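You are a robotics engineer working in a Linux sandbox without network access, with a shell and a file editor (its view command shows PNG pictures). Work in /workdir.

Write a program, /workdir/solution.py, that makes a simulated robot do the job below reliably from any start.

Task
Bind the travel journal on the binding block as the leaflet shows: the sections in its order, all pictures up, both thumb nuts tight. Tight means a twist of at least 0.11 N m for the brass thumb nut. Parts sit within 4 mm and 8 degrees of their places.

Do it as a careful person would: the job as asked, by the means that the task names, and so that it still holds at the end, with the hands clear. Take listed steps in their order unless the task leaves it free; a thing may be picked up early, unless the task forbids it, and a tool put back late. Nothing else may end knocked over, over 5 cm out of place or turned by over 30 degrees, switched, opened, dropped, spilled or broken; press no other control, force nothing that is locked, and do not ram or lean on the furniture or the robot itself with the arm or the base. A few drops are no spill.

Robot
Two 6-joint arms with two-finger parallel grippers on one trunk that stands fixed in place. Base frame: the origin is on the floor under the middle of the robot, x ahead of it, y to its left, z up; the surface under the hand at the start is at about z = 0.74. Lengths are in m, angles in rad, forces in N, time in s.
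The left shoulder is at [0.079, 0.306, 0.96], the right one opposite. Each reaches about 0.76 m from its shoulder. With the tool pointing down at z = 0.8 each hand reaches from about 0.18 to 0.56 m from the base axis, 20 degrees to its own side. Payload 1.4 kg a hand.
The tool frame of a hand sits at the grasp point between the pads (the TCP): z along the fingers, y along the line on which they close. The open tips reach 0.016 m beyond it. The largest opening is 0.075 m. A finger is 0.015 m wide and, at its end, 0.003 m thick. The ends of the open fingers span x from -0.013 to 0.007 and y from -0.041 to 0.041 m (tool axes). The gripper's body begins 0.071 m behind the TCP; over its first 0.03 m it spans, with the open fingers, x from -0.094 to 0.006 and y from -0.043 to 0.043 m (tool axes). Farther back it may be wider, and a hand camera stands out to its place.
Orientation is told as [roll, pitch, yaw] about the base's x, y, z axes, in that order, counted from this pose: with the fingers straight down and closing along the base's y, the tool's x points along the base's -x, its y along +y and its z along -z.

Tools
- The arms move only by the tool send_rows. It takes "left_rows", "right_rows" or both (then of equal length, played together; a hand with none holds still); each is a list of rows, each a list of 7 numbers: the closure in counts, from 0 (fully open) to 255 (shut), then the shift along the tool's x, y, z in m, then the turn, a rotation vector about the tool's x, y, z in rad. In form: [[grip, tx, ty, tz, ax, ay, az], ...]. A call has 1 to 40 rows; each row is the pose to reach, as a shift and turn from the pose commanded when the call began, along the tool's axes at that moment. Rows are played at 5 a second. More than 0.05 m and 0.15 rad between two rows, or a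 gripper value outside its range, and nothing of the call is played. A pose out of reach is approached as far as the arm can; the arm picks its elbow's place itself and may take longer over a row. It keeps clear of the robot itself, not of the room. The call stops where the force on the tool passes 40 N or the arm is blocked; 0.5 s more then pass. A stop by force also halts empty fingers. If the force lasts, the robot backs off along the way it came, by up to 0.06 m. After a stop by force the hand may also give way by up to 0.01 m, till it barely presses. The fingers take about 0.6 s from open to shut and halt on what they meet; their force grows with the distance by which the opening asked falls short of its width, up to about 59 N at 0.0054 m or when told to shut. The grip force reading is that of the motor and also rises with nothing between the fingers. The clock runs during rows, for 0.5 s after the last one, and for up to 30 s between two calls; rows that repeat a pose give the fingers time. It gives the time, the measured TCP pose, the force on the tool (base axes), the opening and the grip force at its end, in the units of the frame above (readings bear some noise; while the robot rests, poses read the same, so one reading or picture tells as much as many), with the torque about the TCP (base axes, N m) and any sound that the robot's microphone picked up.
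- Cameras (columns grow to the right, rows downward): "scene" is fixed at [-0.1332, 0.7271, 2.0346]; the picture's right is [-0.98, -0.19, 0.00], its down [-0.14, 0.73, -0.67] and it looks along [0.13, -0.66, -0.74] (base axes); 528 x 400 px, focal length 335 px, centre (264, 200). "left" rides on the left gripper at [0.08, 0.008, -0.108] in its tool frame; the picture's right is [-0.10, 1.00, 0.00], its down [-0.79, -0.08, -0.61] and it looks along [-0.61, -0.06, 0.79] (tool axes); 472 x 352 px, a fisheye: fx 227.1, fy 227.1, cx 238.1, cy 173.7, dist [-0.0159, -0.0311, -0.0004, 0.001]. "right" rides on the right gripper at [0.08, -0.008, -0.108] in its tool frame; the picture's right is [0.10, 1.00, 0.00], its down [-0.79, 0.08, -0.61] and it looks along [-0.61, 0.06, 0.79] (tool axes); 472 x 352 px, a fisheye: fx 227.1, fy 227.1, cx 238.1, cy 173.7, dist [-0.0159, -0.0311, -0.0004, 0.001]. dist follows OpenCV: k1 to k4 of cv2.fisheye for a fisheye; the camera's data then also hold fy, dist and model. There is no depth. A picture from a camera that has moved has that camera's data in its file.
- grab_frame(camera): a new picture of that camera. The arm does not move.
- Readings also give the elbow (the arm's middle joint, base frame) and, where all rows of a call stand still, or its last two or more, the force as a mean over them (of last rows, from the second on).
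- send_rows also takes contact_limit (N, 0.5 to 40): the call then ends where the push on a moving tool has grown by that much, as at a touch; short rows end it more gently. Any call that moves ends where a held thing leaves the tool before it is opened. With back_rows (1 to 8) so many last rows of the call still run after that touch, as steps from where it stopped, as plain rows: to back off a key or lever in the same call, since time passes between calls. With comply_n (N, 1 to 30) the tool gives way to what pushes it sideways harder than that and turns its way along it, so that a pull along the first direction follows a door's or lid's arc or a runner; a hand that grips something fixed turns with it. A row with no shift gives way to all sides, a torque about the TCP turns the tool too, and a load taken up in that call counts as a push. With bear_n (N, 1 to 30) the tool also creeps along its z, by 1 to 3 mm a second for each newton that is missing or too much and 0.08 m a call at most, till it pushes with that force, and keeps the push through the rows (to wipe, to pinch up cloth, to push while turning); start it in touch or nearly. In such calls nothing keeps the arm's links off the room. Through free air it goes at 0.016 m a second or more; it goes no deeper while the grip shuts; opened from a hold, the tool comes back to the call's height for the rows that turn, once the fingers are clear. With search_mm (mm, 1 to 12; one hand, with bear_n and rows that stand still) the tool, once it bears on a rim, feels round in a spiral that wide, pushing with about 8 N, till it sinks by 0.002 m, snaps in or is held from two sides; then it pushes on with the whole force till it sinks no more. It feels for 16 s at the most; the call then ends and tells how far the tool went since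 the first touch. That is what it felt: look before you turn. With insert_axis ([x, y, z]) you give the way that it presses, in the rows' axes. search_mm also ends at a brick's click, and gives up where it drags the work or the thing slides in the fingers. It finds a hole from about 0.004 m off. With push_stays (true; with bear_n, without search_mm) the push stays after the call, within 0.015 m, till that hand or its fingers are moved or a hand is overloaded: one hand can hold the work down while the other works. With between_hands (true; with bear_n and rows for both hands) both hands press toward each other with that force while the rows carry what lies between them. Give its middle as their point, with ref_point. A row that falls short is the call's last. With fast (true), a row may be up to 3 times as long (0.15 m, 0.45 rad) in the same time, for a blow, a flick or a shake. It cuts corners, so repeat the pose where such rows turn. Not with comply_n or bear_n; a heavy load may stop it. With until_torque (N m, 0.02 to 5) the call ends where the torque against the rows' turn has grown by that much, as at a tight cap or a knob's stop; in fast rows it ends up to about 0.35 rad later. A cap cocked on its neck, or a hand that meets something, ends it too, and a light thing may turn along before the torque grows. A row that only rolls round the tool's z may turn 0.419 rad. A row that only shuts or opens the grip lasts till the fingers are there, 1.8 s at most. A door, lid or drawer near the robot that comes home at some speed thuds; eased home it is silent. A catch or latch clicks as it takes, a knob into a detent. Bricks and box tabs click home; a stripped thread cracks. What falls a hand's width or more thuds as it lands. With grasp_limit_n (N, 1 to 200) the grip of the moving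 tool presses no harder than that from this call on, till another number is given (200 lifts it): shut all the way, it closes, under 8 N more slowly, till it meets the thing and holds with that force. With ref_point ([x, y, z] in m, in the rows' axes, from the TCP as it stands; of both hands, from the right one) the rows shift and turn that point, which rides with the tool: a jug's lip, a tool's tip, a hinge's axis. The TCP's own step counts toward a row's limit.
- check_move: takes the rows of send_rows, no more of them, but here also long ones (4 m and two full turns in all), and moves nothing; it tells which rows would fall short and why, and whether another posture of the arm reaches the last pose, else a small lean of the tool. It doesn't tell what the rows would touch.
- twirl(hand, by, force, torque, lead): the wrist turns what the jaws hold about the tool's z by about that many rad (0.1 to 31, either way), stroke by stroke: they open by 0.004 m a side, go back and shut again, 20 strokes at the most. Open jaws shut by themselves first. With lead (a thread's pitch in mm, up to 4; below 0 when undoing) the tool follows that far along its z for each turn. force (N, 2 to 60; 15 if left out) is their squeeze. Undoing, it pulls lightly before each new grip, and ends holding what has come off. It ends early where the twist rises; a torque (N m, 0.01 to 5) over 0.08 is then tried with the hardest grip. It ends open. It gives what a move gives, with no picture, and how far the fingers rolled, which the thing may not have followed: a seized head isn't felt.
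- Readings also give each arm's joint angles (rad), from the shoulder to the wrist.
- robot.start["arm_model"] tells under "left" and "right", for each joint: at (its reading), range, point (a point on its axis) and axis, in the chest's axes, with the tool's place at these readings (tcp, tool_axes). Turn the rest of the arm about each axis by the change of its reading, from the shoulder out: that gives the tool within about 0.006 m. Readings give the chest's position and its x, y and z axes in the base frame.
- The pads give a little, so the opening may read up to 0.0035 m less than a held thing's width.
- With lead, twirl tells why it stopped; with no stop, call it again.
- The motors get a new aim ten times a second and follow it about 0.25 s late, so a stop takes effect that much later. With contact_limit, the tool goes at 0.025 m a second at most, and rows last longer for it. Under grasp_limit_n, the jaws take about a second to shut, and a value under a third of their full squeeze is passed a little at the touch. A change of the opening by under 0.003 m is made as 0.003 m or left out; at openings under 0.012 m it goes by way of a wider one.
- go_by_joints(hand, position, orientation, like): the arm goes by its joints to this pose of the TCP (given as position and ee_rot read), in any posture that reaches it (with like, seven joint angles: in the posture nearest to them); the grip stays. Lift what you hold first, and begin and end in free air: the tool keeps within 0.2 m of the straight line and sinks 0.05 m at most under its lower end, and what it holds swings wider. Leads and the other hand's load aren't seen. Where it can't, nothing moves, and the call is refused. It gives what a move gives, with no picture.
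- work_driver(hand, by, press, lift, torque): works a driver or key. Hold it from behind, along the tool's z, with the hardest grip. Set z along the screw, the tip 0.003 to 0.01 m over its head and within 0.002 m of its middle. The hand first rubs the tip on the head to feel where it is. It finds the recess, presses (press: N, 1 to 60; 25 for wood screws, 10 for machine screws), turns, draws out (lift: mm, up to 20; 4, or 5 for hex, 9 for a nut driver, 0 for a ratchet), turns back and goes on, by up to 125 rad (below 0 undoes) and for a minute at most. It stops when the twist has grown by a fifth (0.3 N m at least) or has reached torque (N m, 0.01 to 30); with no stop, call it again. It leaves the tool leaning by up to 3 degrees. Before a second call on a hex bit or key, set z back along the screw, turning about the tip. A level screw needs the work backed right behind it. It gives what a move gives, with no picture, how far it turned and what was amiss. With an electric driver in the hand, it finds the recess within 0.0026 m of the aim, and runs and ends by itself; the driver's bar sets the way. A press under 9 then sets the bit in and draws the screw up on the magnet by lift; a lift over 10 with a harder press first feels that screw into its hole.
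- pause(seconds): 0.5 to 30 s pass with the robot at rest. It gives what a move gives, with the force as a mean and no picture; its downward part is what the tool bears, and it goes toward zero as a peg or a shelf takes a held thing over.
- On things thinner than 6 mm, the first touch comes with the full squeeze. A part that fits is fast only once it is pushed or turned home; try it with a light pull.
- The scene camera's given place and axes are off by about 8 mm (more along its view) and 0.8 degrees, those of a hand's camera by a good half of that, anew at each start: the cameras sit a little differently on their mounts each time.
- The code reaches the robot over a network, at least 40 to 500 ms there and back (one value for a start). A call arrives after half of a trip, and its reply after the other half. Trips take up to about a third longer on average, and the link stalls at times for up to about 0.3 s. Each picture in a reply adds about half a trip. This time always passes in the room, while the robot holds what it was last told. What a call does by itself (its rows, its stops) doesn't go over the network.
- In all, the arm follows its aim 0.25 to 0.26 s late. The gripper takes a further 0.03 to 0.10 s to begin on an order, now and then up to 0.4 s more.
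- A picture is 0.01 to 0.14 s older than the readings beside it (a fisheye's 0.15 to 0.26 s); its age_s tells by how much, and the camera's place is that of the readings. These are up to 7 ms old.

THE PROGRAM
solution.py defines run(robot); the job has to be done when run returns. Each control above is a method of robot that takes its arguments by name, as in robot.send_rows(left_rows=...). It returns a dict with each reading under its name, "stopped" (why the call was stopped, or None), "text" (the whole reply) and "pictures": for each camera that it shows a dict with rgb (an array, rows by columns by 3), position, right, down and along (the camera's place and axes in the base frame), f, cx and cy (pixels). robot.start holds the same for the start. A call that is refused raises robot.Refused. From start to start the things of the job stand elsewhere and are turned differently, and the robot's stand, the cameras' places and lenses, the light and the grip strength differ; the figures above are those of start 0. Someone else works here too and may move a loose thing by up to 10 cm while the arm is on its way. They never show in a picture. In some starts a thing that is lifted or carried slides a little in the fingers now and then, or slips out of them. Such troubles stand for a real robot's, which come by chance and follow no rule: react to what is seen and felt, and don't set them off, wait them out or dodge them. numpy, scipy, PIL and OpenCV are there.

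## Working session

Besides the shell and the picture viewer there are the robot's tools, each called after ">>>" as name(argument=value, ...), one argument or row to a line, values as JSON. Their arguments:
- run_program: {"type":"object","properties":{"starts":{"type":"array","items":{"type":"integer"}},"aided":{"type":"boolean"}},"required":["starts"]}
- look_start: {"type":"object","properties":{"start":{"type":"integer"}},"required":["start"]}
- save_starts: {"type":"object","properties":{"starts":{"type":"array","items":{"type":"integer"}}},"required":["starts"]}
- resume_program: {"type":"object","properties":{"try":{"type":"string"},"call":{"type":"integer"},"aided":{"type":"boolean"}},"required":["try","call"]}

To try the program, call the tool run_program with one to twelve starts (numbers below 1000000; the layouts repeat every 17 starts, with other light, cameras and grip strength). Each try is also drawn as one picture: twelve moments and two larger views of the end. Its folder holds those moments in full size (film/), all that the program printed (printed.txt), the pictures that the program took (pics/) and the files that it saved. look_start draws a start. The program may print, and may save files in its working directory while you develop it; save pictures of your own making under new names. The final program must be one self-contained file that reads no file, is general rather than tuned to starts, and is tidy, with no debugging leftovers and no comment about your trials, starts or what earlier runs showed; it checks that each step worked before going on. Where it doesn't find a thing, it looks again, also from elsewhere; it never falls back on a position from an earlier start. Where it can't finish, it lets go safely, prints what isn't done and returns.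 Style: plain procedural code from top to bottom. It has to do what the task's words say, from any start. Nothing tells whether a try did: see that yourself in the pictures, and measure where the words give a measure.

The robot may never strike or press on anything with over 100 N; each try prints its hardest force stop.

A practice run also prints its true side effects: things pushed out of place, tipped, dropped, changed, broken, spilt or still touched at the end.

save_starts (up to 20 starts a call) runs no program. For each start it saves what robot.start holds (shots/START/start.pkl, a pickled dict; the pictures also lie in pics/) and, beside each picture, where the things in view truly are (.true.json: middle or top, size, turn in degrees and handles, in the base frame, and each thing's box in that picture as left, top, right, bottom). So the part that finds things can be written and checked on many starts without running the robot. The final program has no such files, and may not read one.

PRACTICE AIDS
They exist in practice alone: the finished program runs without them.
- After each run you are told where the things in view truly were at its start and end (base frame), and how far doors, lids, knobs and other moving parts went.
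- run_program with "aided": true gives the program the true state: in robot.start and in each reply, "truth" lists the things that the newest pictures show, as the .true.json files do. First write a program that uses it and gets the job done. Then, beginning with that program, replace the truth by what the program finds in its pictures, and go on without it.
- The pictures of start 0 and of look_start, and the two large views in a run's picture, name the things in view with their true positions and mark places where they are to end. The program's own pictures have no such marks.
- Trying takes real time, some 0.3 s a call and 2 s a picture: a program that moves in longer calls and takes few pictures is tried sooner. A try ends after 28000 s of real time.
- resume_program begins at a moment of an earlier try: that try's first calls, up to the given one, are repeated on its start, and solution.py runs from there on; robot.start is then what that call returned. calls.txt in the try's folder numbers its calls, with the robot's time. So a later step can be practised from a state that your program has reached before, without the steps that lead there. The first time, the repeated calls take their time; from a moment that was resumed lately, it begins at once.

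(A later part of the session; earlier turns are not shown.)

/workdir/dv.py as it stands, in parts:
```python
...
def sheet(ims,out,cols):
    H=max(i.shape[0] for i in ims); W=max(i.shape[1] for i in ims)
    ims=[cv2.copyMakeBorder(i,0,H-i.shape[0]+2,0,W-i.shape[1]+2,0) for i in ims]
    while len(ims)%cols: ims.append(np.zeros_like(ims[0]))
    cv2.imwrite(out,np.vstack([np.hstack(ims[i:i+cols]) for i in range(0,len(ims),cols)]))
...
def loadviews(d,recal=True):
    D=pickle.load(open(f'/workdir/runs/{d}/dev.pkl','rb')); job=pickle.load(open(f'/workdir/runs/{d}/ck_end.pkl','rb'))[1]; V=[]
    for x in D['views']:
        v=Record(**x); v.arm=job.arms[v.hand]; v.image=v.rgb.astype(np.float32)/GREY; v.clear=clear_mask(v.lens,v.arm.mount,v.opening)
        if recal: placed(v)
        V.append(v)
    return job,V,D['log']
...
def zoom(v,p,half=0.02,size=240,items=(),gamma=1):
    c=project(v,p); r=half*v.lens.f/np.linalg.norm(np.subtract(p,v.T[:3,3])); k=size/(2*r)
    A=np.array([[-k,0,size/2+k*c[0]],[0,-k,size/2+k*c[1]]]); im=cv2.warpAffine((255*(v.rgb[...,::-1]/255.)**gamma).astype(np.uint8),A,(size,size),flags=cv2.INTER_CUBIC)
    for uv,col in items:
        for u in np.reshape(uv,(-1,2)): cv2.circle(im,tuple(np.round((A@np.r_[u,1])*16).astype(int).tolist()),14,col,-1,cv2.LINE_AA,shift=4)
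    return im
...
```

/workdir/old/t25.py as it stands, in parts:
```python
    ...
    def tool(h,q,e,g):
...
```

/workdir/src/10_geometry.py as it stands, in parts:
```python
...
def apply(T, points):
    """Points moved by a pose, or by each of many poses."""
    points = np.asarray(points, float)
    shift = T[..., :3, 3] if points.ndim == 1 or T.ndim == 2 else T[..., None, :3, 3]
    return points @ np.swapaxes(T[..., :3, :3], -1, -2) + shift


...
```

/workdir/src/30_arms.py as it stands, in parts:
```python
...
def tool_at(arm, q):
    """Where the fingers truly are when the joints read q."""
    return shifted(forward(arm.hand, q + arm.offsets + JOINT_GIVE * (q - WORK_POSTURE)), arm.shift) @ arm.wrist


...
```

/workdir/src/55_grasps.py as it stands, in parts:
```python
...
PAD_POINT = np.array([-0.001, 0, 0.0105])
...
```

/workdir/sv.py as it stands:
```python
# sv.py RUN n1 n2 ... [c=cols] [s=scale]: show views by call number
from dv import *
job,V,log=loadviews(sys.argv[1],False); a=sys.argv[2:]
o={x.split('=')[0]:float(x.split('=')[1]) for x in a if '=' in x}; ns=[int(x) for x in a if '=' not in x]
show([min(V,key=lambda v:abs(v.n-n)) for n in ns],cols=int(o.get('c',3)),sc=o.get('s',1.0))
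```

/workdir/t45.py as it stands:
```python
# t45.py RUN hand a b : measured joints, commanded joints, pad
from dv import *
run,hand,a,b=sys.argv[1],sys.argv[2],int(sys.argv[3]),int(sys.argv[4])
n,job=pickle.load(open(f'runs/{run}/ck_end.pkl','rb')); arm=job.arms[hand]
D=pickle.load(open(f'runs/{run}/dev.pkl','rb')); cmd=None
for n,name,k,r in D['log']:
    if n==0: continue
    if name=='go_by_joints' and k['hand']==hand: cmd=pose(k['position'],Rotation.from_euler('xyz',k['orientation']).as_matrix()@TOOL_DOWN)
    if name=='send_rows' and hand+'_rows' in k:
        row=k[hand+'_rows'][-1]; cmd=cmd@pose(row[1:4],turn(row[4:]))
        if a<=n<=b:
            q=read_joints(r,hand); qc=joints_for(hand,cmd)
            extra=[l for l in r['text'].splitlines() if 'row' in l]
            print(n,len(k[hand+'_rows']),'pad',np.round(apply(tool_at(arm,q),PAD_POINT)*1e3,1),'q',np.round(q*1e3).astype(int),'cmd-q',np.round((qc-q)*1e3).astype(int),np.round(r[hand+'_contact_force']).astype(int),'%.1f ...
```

```bash
cd /workdir && python sv.py 035_start54 477 480 482 491 c=2 s=1.4; python t45.py 035_start54 left 481 489 | cut -c1-200; sed -n 140,297p src/30_arms.py
```

```text
481 19 pad [449.    3.7 821.9] q [-661  941 1023 1068 1768 1035] cmd-q [ -4  16  18 -16  13   8] [0 0 1] 74.9 
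483 14 pad [469.9  -2.8 782.4] q [-653  981 1114  852 1749 1049] cmd-q [-8 29 23 50 32 -3] [2 0 1] 74.9 
484 3 pad [469.2  -2.1 781.3] q [-651  983 1114  855 1754 1051] cmd-q [ -2  37  -2  77  37 -28] [0 2 0] 74.9 
485 3 pad [469.3  -1.9 781.2] q [-649  986 1108  860 1758 1047] cmd-q [ -2  38   4  80  38 -31] [2 0 2] 74.9 
486 3 pad [468.6  -2.7 781.2] q [-651  986 1108  860 1758 1044] cmd-q [-13  37  20  76  34 -28] [3 1 3] 74.9 
487 9 pad [482.   -7.7 784.2] q [-649  984 1107  808 1741 1047] cmd-q [-2 -2 -1 52 17 -3] [ 2 -1 -2] 38.8 
488 4 pad [482.9  -7.1 784.7] q [-648  984 1105  810 1739 1054] cmd-q [-1 -4  0 -2  2 -7] [0 0 0] 74.9 
489 9 pad [483.8  -6.  832.4] q [-646  935 1004  962 1737 1056] cmd-q [ -2 -32 -18  12   2  -2] [ 0  0 -2] 74.9 
        level = np.where(moving | (sense * (q - level) > 0), q, level)
        levels.append(level)
        senses.append(sense)
    commands = []
    for level, sense, coming in zip(levels, senses, senses[1:] + senses[-1:]):
        sag, band = friction(arm.hand, level)
        lead = np.where(coming != sense, 0.7 * coming, sense)
        motor = level + np.where(lead == 0, -arm.play, lead * (band + GEAR_PLAY))
        commands.append(command_for(arm, motor - sag))
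    for level in levels[1:len(levels) // 2]:
        take_up_play(arm, level)
    arm.sense = senses[-1]
    stopped = send(job, arm, commands + commands[-1:] * rest, **options)
    if stopped:
        raise RuntimeError("the %s arm was stopped: %s" % (arm.hand, stopped))


def eased(length, limit):
    """Shares of a way, one a row, that start and end gently; length and limit are in the same unit."""
    count = int(np.ceil(length / limit))
    steps = np.minimum(np.minimum(np.arange(1, count + 3), np.arange(count + 2, 0, -1)) ** 1.5 / 5, 1)
    return np.cumsum(steps) / steps.sum()


def straight_path(arm, start, goal, speed):
    step = difference(goal, start)
    length = max(np.linalg.norm(step[:3]), 0.2 * np.linalg.norm(step[3:]), 1e-6)
    return [joints_at(arm, between(start, goal, share)) for share in eased(length, speed / 5)]


def move(job, arm, *goals, speed=0.05, rest=2):
    """Moves the fingers in straight lines through the poses."""
    path, start = [], tool_of(arm)
    for goal in goals:
        path += straight_path(arm, start, goal, speed)
        start = goal
    if min(joint_room(q) for q in path) < min(-0.06, joint_room(arm.q) - 0.03):
        raise RuntimeError("a pose is out of the %s arm's reach" % arm.hand)
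    follow(job, arm, path, rest)


def sunk(arm, q, point, height):
    """The joint angles at which the shoulder alone has brought a point of the tool to this height."""
    for _ in range(3):
        at = apply(tool_at(arm, q), point)
        q = q + np.eye(6)[1] * (at[2] - height) / (bearing(arm, at)[1] - 0.02)
    return q


def correction(q, slopes, error, movers):
    """A small step of the joints that takes an error away; those that are of little use are left alone."""
    give = movers * np.array([0.005, 0.012, 0.008, 0.02, 0.02, 0.03]) ** 2
    for _ in range(3):
        step = give * (slopes.T @ np.linalg.solve(slopes * give @ slopes.T + np.eye(6), error))
        stuck = np.where(step > 0, q + step > JOINT_HIGH + 0.02, q + step < JOINT_LOW - 0.02)
        give = np.where(stuck | (np.linalg.norm(slopes * step, axis=0) < 0.35), 0, give)
    return np.where(give > 0, step, 0)


def settle(job, arm, goal, point=(0, 0, 0.012), within=(0.0007, 0.001, 0.02, 0.012), tries=5, ahead=False):
    """Corrects what friction left: within holds the level, height, tilt and turn errors allowed at a point of the tool.

    The wrist does it if it can, as it moves more finely. With ahead, the goal is to be met when the shoulder sinks.
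    """
    allowed = np.array(within)[[0, 0, 1, 2, 2, 3]]
    goal = goal @ pose(point)

    def miss(q):
        return difference(goal, tool_at(arm, sunk(arm, q, point, goal[2, 3]) if ahead else q) @ pose(point)) / allowed

    for attempt in range(tries + 1):
        q = arm.q + arm.play
        error = miss(q)
        worst = max(np.hypot(*error[:2]), np.abs(error[2:]).max())
        if attempt == tries or worst < 1:
            return worst
        slopes = np.array([(error - miss(q + 1e-4 * e)) / 1e-4 for e in np.eye(6)]).T
        step = correction(q, slopes, error, np.array([0, not ahead, 0, 1, 1, 1]))
        if np.abs(error - slopes @ step).max() > 0.8:
            step = correction(q, slopes, error, np.array([1, not ahead, 1, 1, 1, 1]))
        sag, band = friction(arm.hand, q)
        sense = np.sign(step)
        fresh = q + step - sag + sense * (band + GEAR_PLAY)
        further = np.clip(joints_for(arm.hand, arm.command) + 0.9 * step, fresh - 0.008, fresh + 0.008)
        motors = np.where(sense == 0, arm.q - sag, np.where(sense == arm.sense, further, fresh))
        arm.sense = sense
        stopped = send(job, arm, [command_for(arm, motors)] * 3)
        if stopped:
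            raise RuntimeError("the %s arm was stopped: %s" % (arm.hand, stopped))


def set_grip(job, arm, gap, force=None, rows=2):
    """Opens or shuts the fingers to a gap while the joints stay where they are."""
    arm.gap, arm.sense = gap, np.zeros(6)
    send(job, arm, [resting_command(arm)] * rows, **({"grasp_limit_n": force} if force else {}))


def look(job, arm):
    picture = job.robot.grab_frame(camera=arm.hand)["pictures"][arm.hand]
    return placed(Record(arm=arm, q=arm.q + arm.play, lens=arm.lens, image=balanced(picture["rgb"] / GREY, arm.gains),
                         clear=clear_mask(arm.lens, arm.mount, arm.opening)))


def placed(view):
    """Sets the view's camera pose by what is now known of the arm."""
    view.T = tool_at(view.arm, view.q) @ view.arm.mount
    return view


# ---------------------------------------------------------------- learning where the hands truly are

# Per arm: six joint offsets, the fingers' error in the work posture, and a shift and turn of the hand.
ERROR_SPREAD = np.array([0.012, 0.018, 0.018, 0.06, 0.04, 0.06, 0.003, 0.003, 0.008] + [0.0012] * 3 + [0.006] * 3)
POSE_NOISE = np.diag([0.0007] * 3 + [0.004] * 3) ** 2


def set_errors(arm, errors):
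    arm.offsets = errors[:6]
    arm.shift = errors[6:9] + (forward(arm.hand, WORK_POSTURE) - forward(arm.hand, WORK_POSTURE + arm.offsets))[:3, 3]
    arm.wrist = pose(errors[9:12], turn(errors[12:]))


def note_sighting(job, view, fit, place):
    """Keeps a sighting of a thing that lies level; place is shared by all sightings of it at that spot."""
    weight = fit.info @ np.linalg.inv(3 * np.eye(6) + POSE_NOISE @ fit.info)
    job.sightings.append(Record(arm=view.arm, q=view.q, seen=inverse(view.T @ inverse(view.arm.mount)) @ fit.T,
                                weight=(weight + weight.T) / 2, place=place))


def calibrate(job, rounds=2):
    """Finds the arms' errors and the things' places that agree best with all sightings."""
    places = list({id(s.place): s.place for s in job.sightings}.values())
    column = {id(place): 30 + 3 * k for k, place in enumerate(places)}
    home = {hand: jacobian(hand, WORK_POSTURE)[:3] for hand in HANDS}
    prior = np.r_[np.tile(ERROR_SPREAD ** -2.0, 2), np.ones(3 * len(places))]
    for _ in range(rounds):
        normal, slope = np.diag(prior), -prior * np.r_[job.errors, np.zeros(3 * len(places))]
        for s in job.sightings:
            _, axes, points = chain(s.arm.hand, s.q + s.arm.offsets)
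            tool = tool_at(s.arm, s.q)
            thing, R = tool @ s.seen, tool[:3, :3]
            slopes = np.zeros((6, 18))
            slopes[:, :6] = np.vstack([np.cross(axes, thing[:3, 3] - s.arm.shift - points).T - home[s.arm.hand], np.transpose(axes)])
            slopes[:3, 6:9], slopes[:3, 9:12] = np.eye(3), R
            slopes[:, 12:15] = np.vstack([np.cross(R.T, thing[:3, 3] - tool[:3, 3]).T, R])
            slopes[[0, 1, 5], [15, 16, 17]] = -1
            error = difference(s.place.T, thing)
            weight = s.weight / (1 + error @ s.weight @ error / 25)
            at = np.r_[15 * HANDS.index(s.arm.hand) + np.arange(15), column[id(s.place)] + np.arange(3)]
            normal[np.ix_(at, at)] += slopes.T @ weight @ slopes
            slope[at] += slopes.T @ weight @ error
        step = np.linalg.solve(normal, slope)
        job.errors = job.errors + step[:30]
        for k, hand in enumerate(HANDS):
            set_errors(job.arms[hand], job.errors[15 * k:15 * k + 15])
        for place in places:
            x, y, yaw = step[column[id(place)]:][:3]
            place.T = nudged(place.T, np.array([x, y, 0, 0, 0, yaw]))
```

View /workdir/v/a.png

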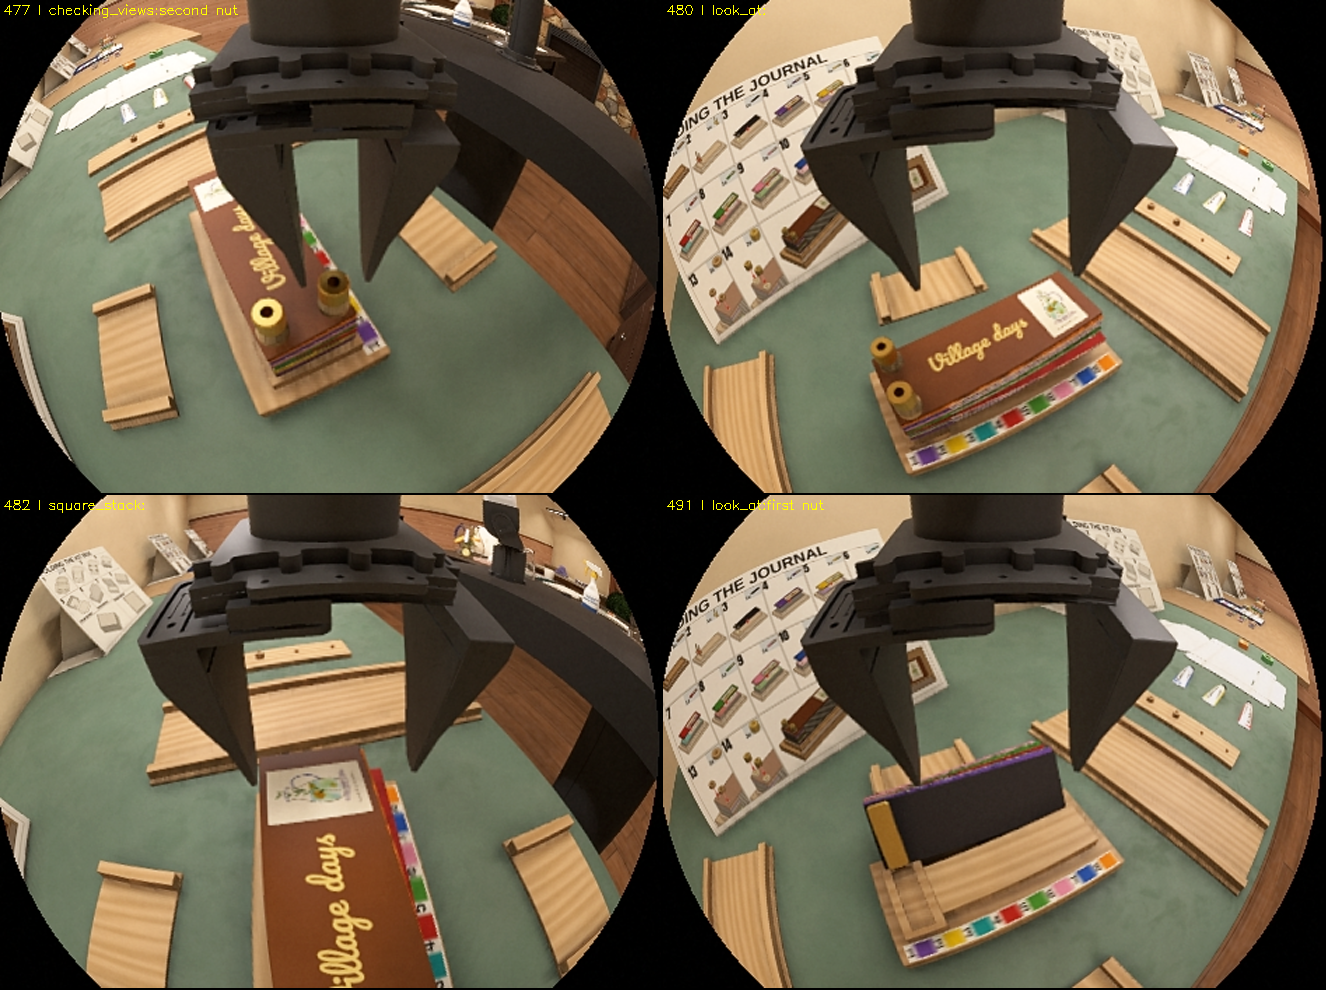

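```bash
cd /workdir && sed -n 425,530p runs/035_start62/trace.txt | grep -v "fit_outline" | cut -c1-150
```

```text
 450   1213   pick -> True
 452   1220  see_held  -> 0.0001094
 452   1220  see block 0.12 -> None
 452   1220  look_at_block  -> (,<355.1 93.6 770.0 y97.8 l0.0>)
 453   1223  settle  -> 0.5944
 454   1227  too_high  -> -0.005648
 455   1229  too_high  -> -0.01135
 458   1233  fit_small  -> fit s0.82 v1.00 m0.68 <349.3 19.6 813.7 y97.8 l0.0>
 458   1233 ## checkpoint 12
 458   1233 put_washer second washer [-73. -18.   0.]
 458   1233  inspect_small second washer
 461   1240   fit_small  -> fit s1.00 v1.00 m1.00 <474.3 -307.5 755.0 y0.0 l0.0>
 463   1248   fit_small  -> fit s1.00 v1.00 m1.00 <472.5 -308.8 756.1 y-0.1 l0.1>
 463   1248   inspect_small -> True
 463   1248  plan_move  -> R c0.1 p[0. 0. 0.] t0 r0 y-90
 463   1248  pick second washer R c0.1 p[0. 0. 0.] t0 r0 y-90
 465   1257   fit_small  -> fit s0.24 v1.00 m0.24 <471.1 -307.2 750.3 y-0.1 l0.0>
 465   1257   see second washer -> None
 465   1257   pick -> False
 465   1257  inspect_small second washer
 467   1263   fit_small  -> fit s1.00 v1.00 m1.00 <476.0 -308.9 752.8 y-0.1 l0.0>
 469   1271   fit_small  -> fit s1.00 v1.00 m1.00 <472.7 -309.0 756.2 y0.2 l0.0>
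 469   1271   inspect_small -> True
 469   1271  plan_move  -> R c0.1 p[0. 0. 0.] t0 r0 y-45
 469   1271  pick second washer R c0.1 p[0. 0. 0.] t0 r0 y-45
 471   1278   fit_small  -> fit s0.36 v1.00 m0.36 <474.3 -309.1 750.8 y0.2 l0.0>
 471   1278   see second washer -> None
 471   1278   pick -> False
 471   1278  inspect_small second washer
 473   1284   fit_small  -> fit s1.00 v1.00 m1.00 <475.3 -308.7 753.2 y0.2 l0.0>
 475   1291   fit_small  -> fit s1.00 v1.00 m1.00 <472.8 -308.9 756.4 y-0.0 l0.0>
 475   1291   inspect_small -> True
 475   1291  plan_move  -> R c0.1 p[0. 0. 0.] t0 r0 y45
 475   1291  pick second washer R c0.1 p[0. 0. 0.] t0 r0 y45
 477   1297   fit_small  -> fit s0.91 v1.00 m0.91 <473.3 -306.6 752.2 y-0.0 l0.1>
 477   1297   see second washer -> <473.3 -306.6 752.2 y-0.0 l0.1>
 478   1300   feel_floor  -> <474.7 -304.7 748.3 y-0.0 l0.1>
 482   1308   settle  -> 0.8452
 483   1310   shut -> 17.1
 485   1313   see_held  -> 0.001585
 485   1313   pick -> True
 488   1323  see_held  -> 0
 488   1323  see block 0.12 -> <355.7 93.5 770.1 y98.2 l0.0>
 488   1323  look_at_block  -> (,<354.8 93.5 770.0 y98.1 l0.0>)
 490   1328  settle  -> 0.2566
 491   1332  too_high  -> -0.007003
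 491   1332  too_high  -> -0.007003
 494   1335  fit_small  -> fit s0.33 v1.00 m0.00 <382.8 23.5 811.3 y97.9 l0.0>
 498   1348  fit_small  -> fit s0.42 v1.00 m0.00 <382.5 20.1 811.6 y97.9 l0.0>
 501   1359  fit_small  -> fit s0.24 v1.00 m0.00 <382.8 21.1 811.5 y97.9 l0.0>
 501   1359  !! put_washer: the second washer is not on its post
 501   1359 free_hands 
 503   1363 put_washer second washer [-73. -18.   0.]
 503   1363  inspect_small second washer
 505   1366   fit_small  -> fit s0.36 v0.42 m0.00 <378.9 21.1 821.2 y-90.0 l0.6>
 508   1377   fit_small  -> fit s1.00 v0.88 m1.00 <361.2 30.9 812.3 y-0.0 l0.0>
 508   1377   inspect_small -> True
 508   1377  plan_move  -> L c0.3 p[0. 0. 0.] t10 r0 y45
 508   1377  pick second washer L c0.3 p[0. 0. 0.] t10 r0 y45
 510   1382   fit_small  -> fit s0.97 v1.00 m0.97 <360.3 30.9 811.6 y-0.0 l0.0>
 510   1382   see second washer -> <360.3 30.9 811.6 y-0.0 l0.0>
 511   1386   feel_floor  -> <359.5 30.2 813.0 y-0.0 l0.0>
 515   1394   settle  -> 1.689
 516   1396   shut -> 17.1
 518   1398   see_held  -> 0.0003754
 518   1398   pick -> True
 520   1403  see_held  -> 0.0005458
 520   1403  see block 0.12 -> <354.4 92.5 769.3 y97.7 l0.0>
 520   1403  look_at_block  -> (,<354.9 93.3 769.6 y97.7 l0.0>)
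 523   1410  settle  -> 0.9601
 524   1413  too_high  -> -0.00184
 524   1413  too_high  -> -0.00184
 526   1416  see_held  -> 0
 526   1416  see block 0.12 -> <354.4 92.6 769.4 y97.7 l0.0>
 526   1416  look_at_block  -> (,<354.4 93.0 769.6 y97.8 l0.0>)
 533   1429  settle  -> 0.2017
 534   1432  too_high  -> -0.003275
 535   1435  too_high  -> -0.004336
 537   1438  see_held  -> 0
 537   1438  see block 0.12 -> <354.5 92.1 769.2 y97.6 l0.0>
 537   1438  look_at_block  -> (,<354.8 92.8 769.5 y97.7 l0.0>)
 544   1451  settle  -> 0.8318
 545   1454  too_high  -> -0.003977
 546   1457  too_high  -> -0.004397
 548   1460  see_held  -> 0
 548   1460  see block 0.12 -> <354.4 92.8 769.4 y97.6 l0.0>
 548   1460  look_at_block  -> (,<354.3 93.1 769.6 y97.7 l0.0>)
 551   1467  settle  -> 0.537
 552   1470  too_high  -> -0.005932
 553   1473  too_high  -> -0.009529
```

```bash
cd /workdir && sed -n 432,535p runs/035_start51/trace.txt | grep -v "fit_outline" | cut -c1-170
```

```text
 416    996   pick -> True
 416    996  put_down 
 419   1006   see_held  -> 3.963e-05
 422   1012  plan_move  -> L c1.8 p[0. 0. 0.] t20 r0 y-150
 422   1012  pick first washer L c1.8 p[0. 0. 0.] t20 r0 y-150
 425   1024   fit_small  -> fit s1.00 v1.00 m1.00 <323.3 46.1 742.4 y59.9 l0.1>
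 425   1024   see first washer -> <323.3 46.1 742.4 y59.9 l0.1>
 426   1028   feel_floor  -> <323.6 49.1 744.9 y59.9 l0.1>
 430   1034   settle  -> 1.324
 431   1036   shut -> 16.0
 433   1038   see_held  -> 0.001196
 433   1038   pick -> True
 434   1043  [STOPPED send_rows: stopped in row 21 (left hand): the held thing left the tool; the commanded pose is now the measured one]
 434   1043  [SOUND heard: thud]
 436   1045  !! put_washer: the left arm was stopped: stopped in row 21 (left hand): the held thing left the tool; the commanded pose is now the measured one
 436   1045 free_hands 
 438   1048 put_washer first washer [-73.  18.   0.]
 438   1048  inspect_small first washer
 441   1058   fit_small  -> fit s0.33 v1.00 m0.32 <474.3 29.1 753.2 y97.5 l0.0>
 443   1064   fit_small  -> fit s0.33 v1.00 m0.33 <407.2 -80.6 756.5 y-0.0 l0.1>
 445   1070   fit_small  -> fit s0.24 v1.00 m0.03 <443.5 -60.2 758.6 y0.0 l0.0>
 445   1070   inspect_small -> True
 445   1070  plan_move  -> L c1.9 p[0. 0. 0.] t20 r0 y-15
 445   1070  pick first washer L c1.9 p[0. 0. 0.] t20 r0 y-15
 448   1081   fit_small  -> fit s0.33 v1.00 m0.00 <452.6 -52.0 743.1 y-0.0 l0.0>
 448   1081   see first washer -> None
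 448   1081   pick -> False
 448   1081  inspect_small first washer
 451   1092   fit_small  -> fit s0.48 v1.00 m0.48 <453.0 -53.4 742.8 y-0.0 l0.0>
 453   1099   fit_small  -> fit s0.58 v1.00 m0.58 <450.1 -49.6 743.0 y-0.0 l0.0>
 455   1104   fit_small  -> fit s0.73 v1.00 m0.73 <452.5 -48.3 743.8 y-0.0 l0.0>
 455   1104   inspect_small -> True
 455   1104  plan_move  -> L c1.4 p[0. 0. 0.] t-10 r0 y-150
 455   1104  pick first washer L c1.4 p[0. 0. 0.] t-10 r0 y-150
 459   1118   fit_small  -> fit s0.21 v1.00 m0.00 <449.7 -51.2 750.4 y-0.0 l0.0>
 459   1118   see first washer -> None
 459   1118   pick -> False
 459   1118  inspect_small first washer
 463   1131   fit_small  -> fit s0.30 v1.00 m0.01 <449.5 -54.3 750.8 y-0.0 l0.0>
 465   1138   fit_small  -> fit s0.64 v1.00 m0.52 <450.2 -52.7 751.1 y-0.0 l0.0>
 467   1142   fit_small  -> fit s0.67 v1.00 m0.66 <449.0 -51.4 751.2 y-0.0 l0.1>
 467   1142   inspect_small -> True
 467   1142  plan_move  -> L c1.9 p[0. 0. 0.] t20 r0 y-60
 467   1142  pick first washer L c1.9 p[0. 0. 0.] t20 r0 y-60
 470   1154   fit_small  -> fit s0.33 v1.00 m0.09 <451.1 -48.9 750.3 y-0.0 l0.1>
 470   1154   see first washer -> None
 471   1157   feel_floor  -> <452.0 -53.7 747.4 y-0.0 l0.1>
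 475   1163   settle  -> 1.751
 476   1165   shut -> 4.8
 478   1168   pick -> False
 478   1168  inspect_small first washer
 482   1180   fit_small  -> fit s0.21 v1.00 m0.21 <451.3 -50.7 750.6 y-0.0 l0.1>
 485   1188   fit_small  -> fit s0.45 v1.00 m0.45 <389.9 -91.8 756.6 y-0.0 l0.0>
 487   1193   fit_small  -> fit s0.39 v1.00 m0.33 <386.7 -93.1 756.5 y-0.0 l0.0>
 487   1193   inspect_small -> False
 497   1217  likely_places (,,,) first washer -> (<442.6 -53.4 755.5 y-0.0 l0.0>)
 497   1217  inspect_small first washer
 499   1224   fit_small  -> fit s0.39 v1.00 m0.39 <442.6 -52.3 755.1 y-0.0 l0.1>
 501   1230   fit_small  -> fit s0.58 v1.00 m0.28 <444.7 -54.3 756.0 y-0.0 l0.0>
 503   1235   fit_small  -> fit s0.36 v1.00 m0.25 <346.5 -13.7 756.9 y-0.0 l0.0>
 503   1235   inspect_small -> False
 534   1291  likely_places . first washer -> (<603.2 -78.5 757.5 y0.0 l0.0>,<334.3 -5.1 742.5 y0.0 l0.0>,<370.6 -113.8 749.5 y0.0 l0.0>) (9s cpu)
 534   1291  inspect_small first washer
 536   1306   fit_small  -> fit s0.15 v1.00 m0.00 <601.7 -80.5 757.3 y0.0 l0.0>
 538   1312   fit_small  -> fit s0.70 v1.00 m0.70 <605.1 -75.3 758.3 y-0.0 l0.1>
 540   1317   fit_small  -> fit s0.42 v1.00 m0.42 <604.2 -74.1 758.5 y-0.0 l0.1>
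 540   1317   inspect_small -> False
 540   1317  inspect_small first washer
 542   1322   fit_small  -> fit s0.45 v1.00 m0.34 <334.6 -6.0 742.8 y-0.0 l0.0>
 545   1333   fit_small  -> fit s0.48 v1.00 m0.48 <336.2 -4.7 742.3 y-0.0 l0.0>
 545   1333   inspect_small -> False
 545   1333  inspect_small first washer
 548   1344   fit_small  -> fit s0.33 v1.00 m0.31 <368.5 -111.3 749.1 y-0.0 l0.0>
 550   1350   fit_small  -> fit s0.15 v1.00 m0.00 <319.4 -197.8 758.7 y0.0 l0.0>
 552   1356   fit_small  -> fit s0.24 v1.00 m0.14 <380.7 -116.8 758.4 y-0.0 l0.0>
 552   1356   inspect_small -> False
 566   1380  !! put_washer: a pose is out of the left arm's reach
 566   1380 free_hands 
 568   1383 put_washer first washer [-73.  18.   0.]
 599   1434  likely_places . first washer -> (<640.5 -84.5 760.5 y0.0 l0.0>) (9s cpu)
 599   1434  inspect_small first washer
 601   1448   fit_small  -> fit s0.27 v1.00 m0.00 <638.9 -83.5 760.4 y0.0 l0.0>
 603   1454   fit_small  -> fit s0.45 v1.00 m0.45 <642.0 -82.7 760.7 y0.0 l0.0>
 603   1454   inspect_small -> False
 616   1478  !! put_washer: a pose is out of the left arm's reach
 616   1478 free_hands 
 618   1481 put_washer first washer [-73.  18.   0.]
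 649   1532  likely_places . first washer -> (<496.6 76.3 780.5 y0.0 l0.0>,<620.6 40.1 744.5 y-0.0 l0.0>,<612.4 -73.6 751.5 y-0.0 l0.0>) (8s cpu)
 649   1532  inspect_small first washer
 652   1551   fit_small  -> fit s0.39 v1.00 m0.10 <497.0 77.3 780.9 y-0.0 l0.0>
 654   1557   fit_small  -> fit s0.48 v1.00 m0.42 <479.9 51.4 811.7 y-0.0 l0.0>
 656   1562   fit_small  -> fit s0.18 v1.00 m0.00 <488.1 127.2 756.7 y-0.0 l0.0>
 656   1562   inspect_small -> False
 656   1562  inspect_small first washer
 658   1567   fit_small  -> fit s0.00 v0.55 m0.00 <620.6 40.1 744.5 y-0.0 l0.0>
 660   1572   fit_small  -> fit s0.00 v0.61 m0.00 <620.6 40.1 744.5 y-0.0 l0.0>
 662   1575   fit_small  -> fit s0.48 v1.00 m0.00 <708.5 78.4 758.3 y-0.0 l0.0>
 662   1575   inspect_small -> True
 662   1575  plan_move  -> None
 662   1575  plan_move  -> None
 662   1575  plan_slide  -> c[0. 0. 0.] d[-999.3  -37.8    0. ] l0.105
 662   1575  slide first washer [0. 0. 0.] [-999.3  -37.8    0. ] 0.105
 662   1575   plan_hook  -> None
 662   1575  !! put_washer: there is no way to take the first washer
```

```bash
cd /workdir && sed -n 530,560p runs/035_start62/trace.txt | grep -v "fit_outline" | cut -c1-150; cat > t61.py <<'E'
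from dv import *
# zoomed views of given calls around the true place of a thing: t61.py RUN word half n1 n2 ...
d,word,half=sys.argv[1],sys.argv[2],float(sys.argv[3]); job,V,log=loadviews(d,False); ims=[]
for n in map(int,sys.argv[4:]):
    v=[v for v in V if v.n==n][0]
    if ',' in word: c=np.array(eval(word))
    else:
        ts=[t for t in v.truth if word in t['name']]; tool=tool_at(v.arm,v.q)
        print(n,[(t['centre'],t.get('tilt')) for t in ts], 'held',None if v.held is None else np.round((tool@v.held[1])[:3,3]*1e3,1))
        c=np.array(min(ts,key=lambda t:np.linalg.norm(np.subtract(t['centre'],apply(tool,PAD_POINT))))['centre']) if ts else apply(tool,PAD_POINT)
    im=zoom(v,c,half,300,gamma=0.7); cv2.putText(im,f'{n} {v.tag}'[:34],(3,14),0,0.45,(0,255,255),1); ims.append(im)
sheet(ims,'v/a.png',4)
E
python t61.py 035_start62 washer 0.035 465 477 485 488 494 510 520 526 537 548 556 559
```

```text
 553   1473  too_high  -> -0.009529
 556   1476  fit_small  -> fit s0.36 v1.00 m0.28 <383.7 26.5 811.4 y97.8 l0.0>
 559   1482  fit_small  -> fit s0.67 v1.00 m0.53 <384.2 24.1 812.0 y97.8 l0.0>
 559   1482 ## checkpoint 13
 559   1482 put_nut first nut [-73.  18.   0.]
 559   1482  inspect_small first nut
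 562   1492   fit_small  -> fit s0.50 v1.00 m0.32 <283.8 -248.9 747.9 y-121.1 l90.0>
 564   1500   fit_small  -> fit s0.92 v1.00 m0.92 <281.6 -248.1 748.0 y-0.5 l0.0>
 564   1500   inspect_small -> True
 564   1500  plan_move  -> R c0.0 p[0. 0. 0.] t0 r0 y45
 564   1500  pick first nut R c0.0 p[0. 0. 0.] t0 r0 y45
 566   1506   fit_small  -> fit s0.95 v1.00 m0.95 <281.1 -247.5 747.0 y-0.5 l0.0>
 566   1506   see first nut -> <281.1 -247.5 747.0 y-0.5 l0.0>
 567   1510   feel_floor  -> <281.1 -247.5 746.9 y-0.5 l0.0>
 570   1516   settle  -> 0.891
 571   1518   shut -> 15.1
 573   1520   see_held  -> 0.0004116
 573   1520   pick -> True
 573   1520  feel_nut R .
 576   1533   too_high  -> 0.0007138
 576   1533   see_held  -> 0.0002459
 578   1537  see_held  -> 0.0002048
 578   1537  see block 0.12 -> None
 578   1537  look_at_block  -> (,<355.1 93.4 770.0 y97.8 l0.0>)
 579   1541  settle  -> 0.933
 580   1544  too_high  -> -0.005062
 580   1544  too_high  -> -0.005062
 583   1548  fit_small  -> fit s0.82 v1.00 m0.82 <347.9 19.3 830.1 y97.7 l0.0>
 583   1548 ## checkpoint 14
 583   1548 put_nut second nut [-73. -18.   0.]
465 [([0.475, -0.31, 0.758], 0)] held None
477 [([0.347, 0.018, 0.811], 0), ([0.475, -0.31, 0.758], 0)] held None
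485 [([0.347, 0.018, 0.811], 0), ([0.476, -0.31, 0.778], 0)] held [ 476.7 -305.4  769.6]
488 [([0.347, 0.018, 0.811], 0), ([0.382, 0.021, 0.856], 0)] held [387.7  17.6 849.9]
494 [([0.347, 0.018, 0.811], 0), ([0.362, 0.03, 0.811], 180)] held None
510 [([0.347, 0.018, 0.811], 0), ([0.362, 0.03, 0.811], 180)] held None
520 [([0.348, 0.017, 0.811], 0), ([0.392, 0.026, 0.847], 180)] held [389.6  26.2 849.9]
526 [([0.348, 0.017, 0.811], 0), ([0.393, 0.028, 0.846], 111)] held [389.4  27.6 847.8]
537 [([0.348, 0.017, 0.811], 0), ([0.394, 0.027, 0.847], 109)] held [389.8  26.5 849.5]
548 [([0.347, 0.017, 0.811], 0), ([0.392, 0.026, 0.848], 108)] held [388.   25.8 849.5]
556 [([0.347, 0.017, 0.811], 0), ([0.39, 0.024, 0.817], 109)] held None
559 [([0.347, 0.017, 0.811], 0), ([0.39, 0.024, 0.817], 109)] held None
```

View /workdir/v/a.png

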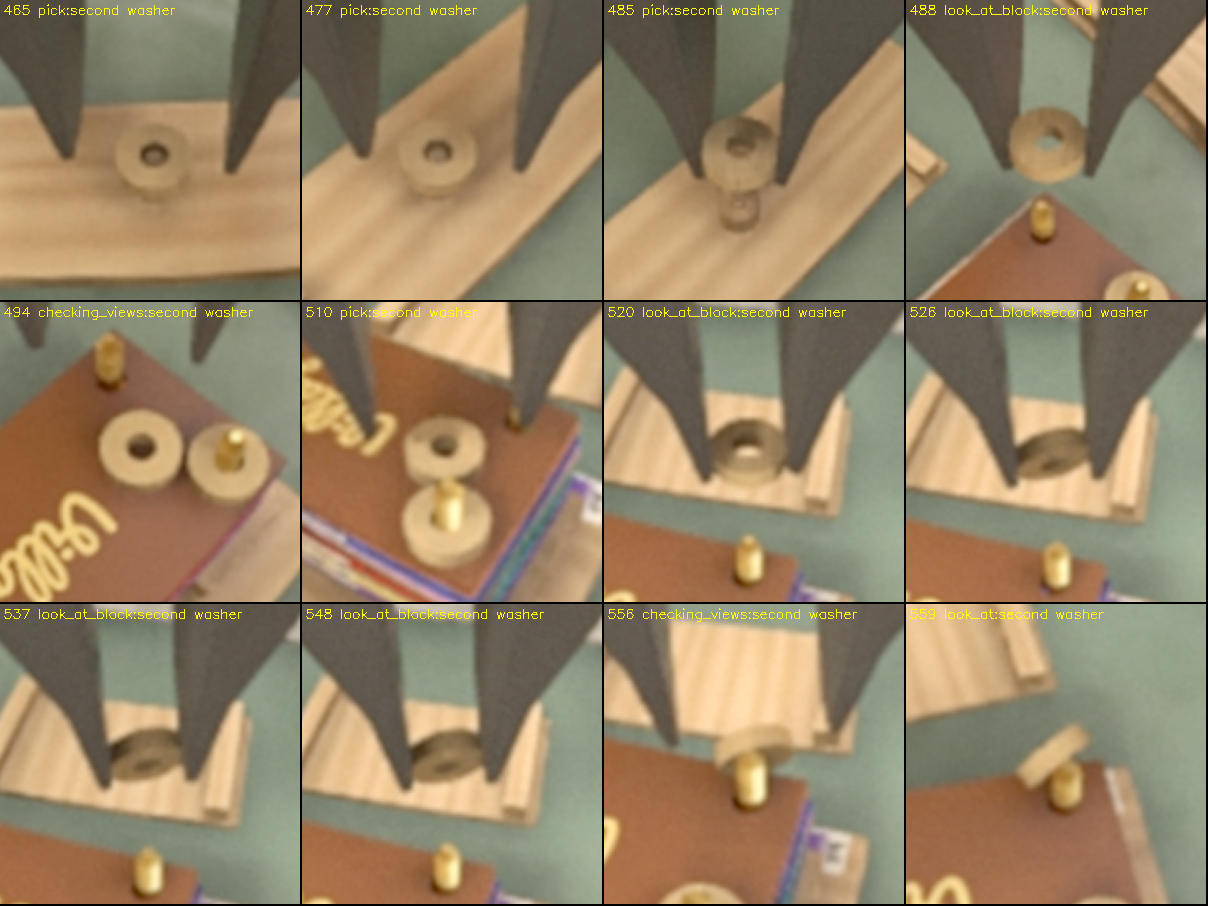

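```bash
cd /workdir && python t61.py 035_start51 washer 0.035 419 425 433 441 443 448 453 459 465 470 482 499; cat > t62.py <<'E'
import glob,re,sys
for f in sorted(glob.glob('runs/%s_start*/trace.txt'%sys.argv[1])):
    out=[];on=False
    for l in open(f):
        t=l[12:].strip()
        if re.match(r'put_(washer|nut) ',t): on=True; out.append('|'+t[4])
        elif t.startswith('square'): on=False
        if not on: continue
        if t.startswith('pick ') and '->' not in t: m=re.search(r'([LR]) c.* t(-?\d+)',t); out.append(m[1]+m[2])
        elif t.startswith('shut'): out.append(t[8:])
        elif t.startswith('see_held') and t.endswith('-> 0'): out.append('BLIND')
        elif t.startswith('see ') and 'None' in t and 'block' not in t: out.append('unseen')
        elif t.startswith('too_high'):
            x='%.0f'%(1e3*float(t.split()[-1]))
            if out[-1]!='h'+x: out.append('h'+x)
        elif t.startswith('!!'): out.append('!!')
    print(f.split('/')[1][4:],' '.join(out)[:330])
E
python t62.py '03[35]'
```

```text
419 [([0.321, 0.05, 0.76], 0)] held [321.2  49.  762.4]
425 [([0.324, 0.048, 0.742], 0)] held None
433 [([0.321, 0.046, 0.762], 0)] held [322.   49.  764.4]
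441 [([0.485, -0.388, 0.758], 0), ([0.451, -0.049, 0.748], 90)] held None
443 [([0.451, -0.049, 0.748], 90)] held None
448 [([0.485, -0.388, 0.758], 0), ([0.451, -0.049, 0.748], 90)] held None
453 [([0.485, -0.388, 0.758], 0), ([0.451, -0.049, 0.748], 90)] held None
459 [([0.485, -0.388, 0.758], 0), ([0.451, -0.049, 0.748], 90)] held None
465 [([0.485, -0.388, 0.758], 0), ([0.451, -0.049, 0.748], 90)] held None
470 [([0.451, -0.049, 0.748], 90)] held None
482 [([0.485, -0.388, 0.758], 0), ([0.448, -0.051, 0.748], 90)] held None
499 [([0.485, -0.388, 0.758], 0), ([0.448, -0.051, 0.748], 90)] held None
start12 
start13 |w R0 17.1 L10 16.1 h-8 |w R0 16.1 L10 17.1 h-6 |n R37 R37 14.7 L0 15.0 h-2 h-6 |n R0 14.7 L0 15.4 h-2 h-5
start15 |w R0 16.5 L20 unseen L20 17.1 h-7 |w R0 16.5 L10 16.3 h-7 |n L-10 15.2 h-1 h-6 |n R0 14.8 L0 15.2 h0 h-7
start4 
start5 |w R0 16.9 h-5 h-14 |w R0 16.3 h-9 |n R0 !! |n R0 !! |n R-20 14.8 h-0 BLIND h-4 |n R0 15.2 h0 h-4
start7 |w R0 17.2 L20 unseen L20 16.0 !! |w L20 0.0 L20 16.0 h-6 h-11 |w R0 17.2 L10 16.0 h-6 |n R0 15.2 L0 14.8 h-1 h-7 |n R0 14.8 L0 15.2 h-2 BLIND h-7
start8 |w R0 16.5 L10 17.1 h-9 |w R0 17.1 L10 17.1 h-6 |n R37 14.8 L0 15.4 h-2 h-6 |n R37 15.1 BLIND L0 14.8 h-2 h-5
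start9 
start51 |w R0 16.6 L20 16.0 !! |w L20 unseen L-10 unseen L20 unseen 4.8 !! |w !! |w !! |w !! |w !!
start52 |w R-10 17.2 h-6 h-13 |w R-10 17.2 h-9 |n R-10 14.8 h0 h-5 |n R50 unseen R35 13.0 BLIND BLIND L-5 15.3 L45 15.1 BLIND L0 14.8 h-1 h-6
start53 |w R0 17.0 L20 unseen L20 16.3 h-7 |w R0 16.5 L10 17.0 h-7 |n R0 15.0 L-10 15.0 h-1 BLIND h-5 |n R43 0.0 R48 14.5 BLIND BLIND L0 unseen L0 unseen 15.2 h-1 h-6
start54 |w R0 17.1 L10 17.1 h-6 |w R0 17.1 L10 17.1 h0 h-6 |n R10 15.2 L0 15.2 h-1 BLIND h-6 |n R0 15.2 L0 15.2 h-1 h-6
start55 |w R0 17.2 L10 unseen L10 16.8 h-7 |w R0 unseen R-10 16.0 BLIND L10 17.2 h-6 |n L-10 15.2 h-1 BLIND h-6 |n R0 14.8 L-10 14.8 h-1 BLIND h-6
start57 |w R-20 17.3 h-6 |w R-20 17.3 h-7 |n L10 14.8 h2 h-4 |n R-20 14.8 h-1 BLIND h-6
start61 |w R0 17.3 L10 17.3 h-7 |w R0 17.0 L10 17.0 h-8 |n R43 15.0 BLIND L0 15.0 h-1 h-7 |n R30 R30 R43 15.3 BLIND L0 unseen L0 15.0 h-2 h-6
start62 |w R0 17.1 h-6 h-11 |w R0 unseen R0 unseen R0 17.1 BLIND h-7 !! |w L10 17.1 h-2 BLIND h-3 h-4 BLIND h-4 BLIND h-6 h-10 |n R0 15.1 h1 h-5 |n R37 15.0 R0 14.9 h1 h0 h-5
start65 |w R-10 17.2 BLIND h-7 |w R0 17.2 h-5 h-11 |n R-10 14.8 h0 BLIND h-4 |n R-10 unseen R0 unseen R-10 15.2 BLIND h0 h-4
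start67 |w R0 16.8 L10 unseen L10 16.6 h-6 h-11 |w R0 16.8 L10 16.6 h-8 |n L-10 15.2 BLIND h-1 h-6 |n R0 15.0 L0 14.6 h-2 h-6
```

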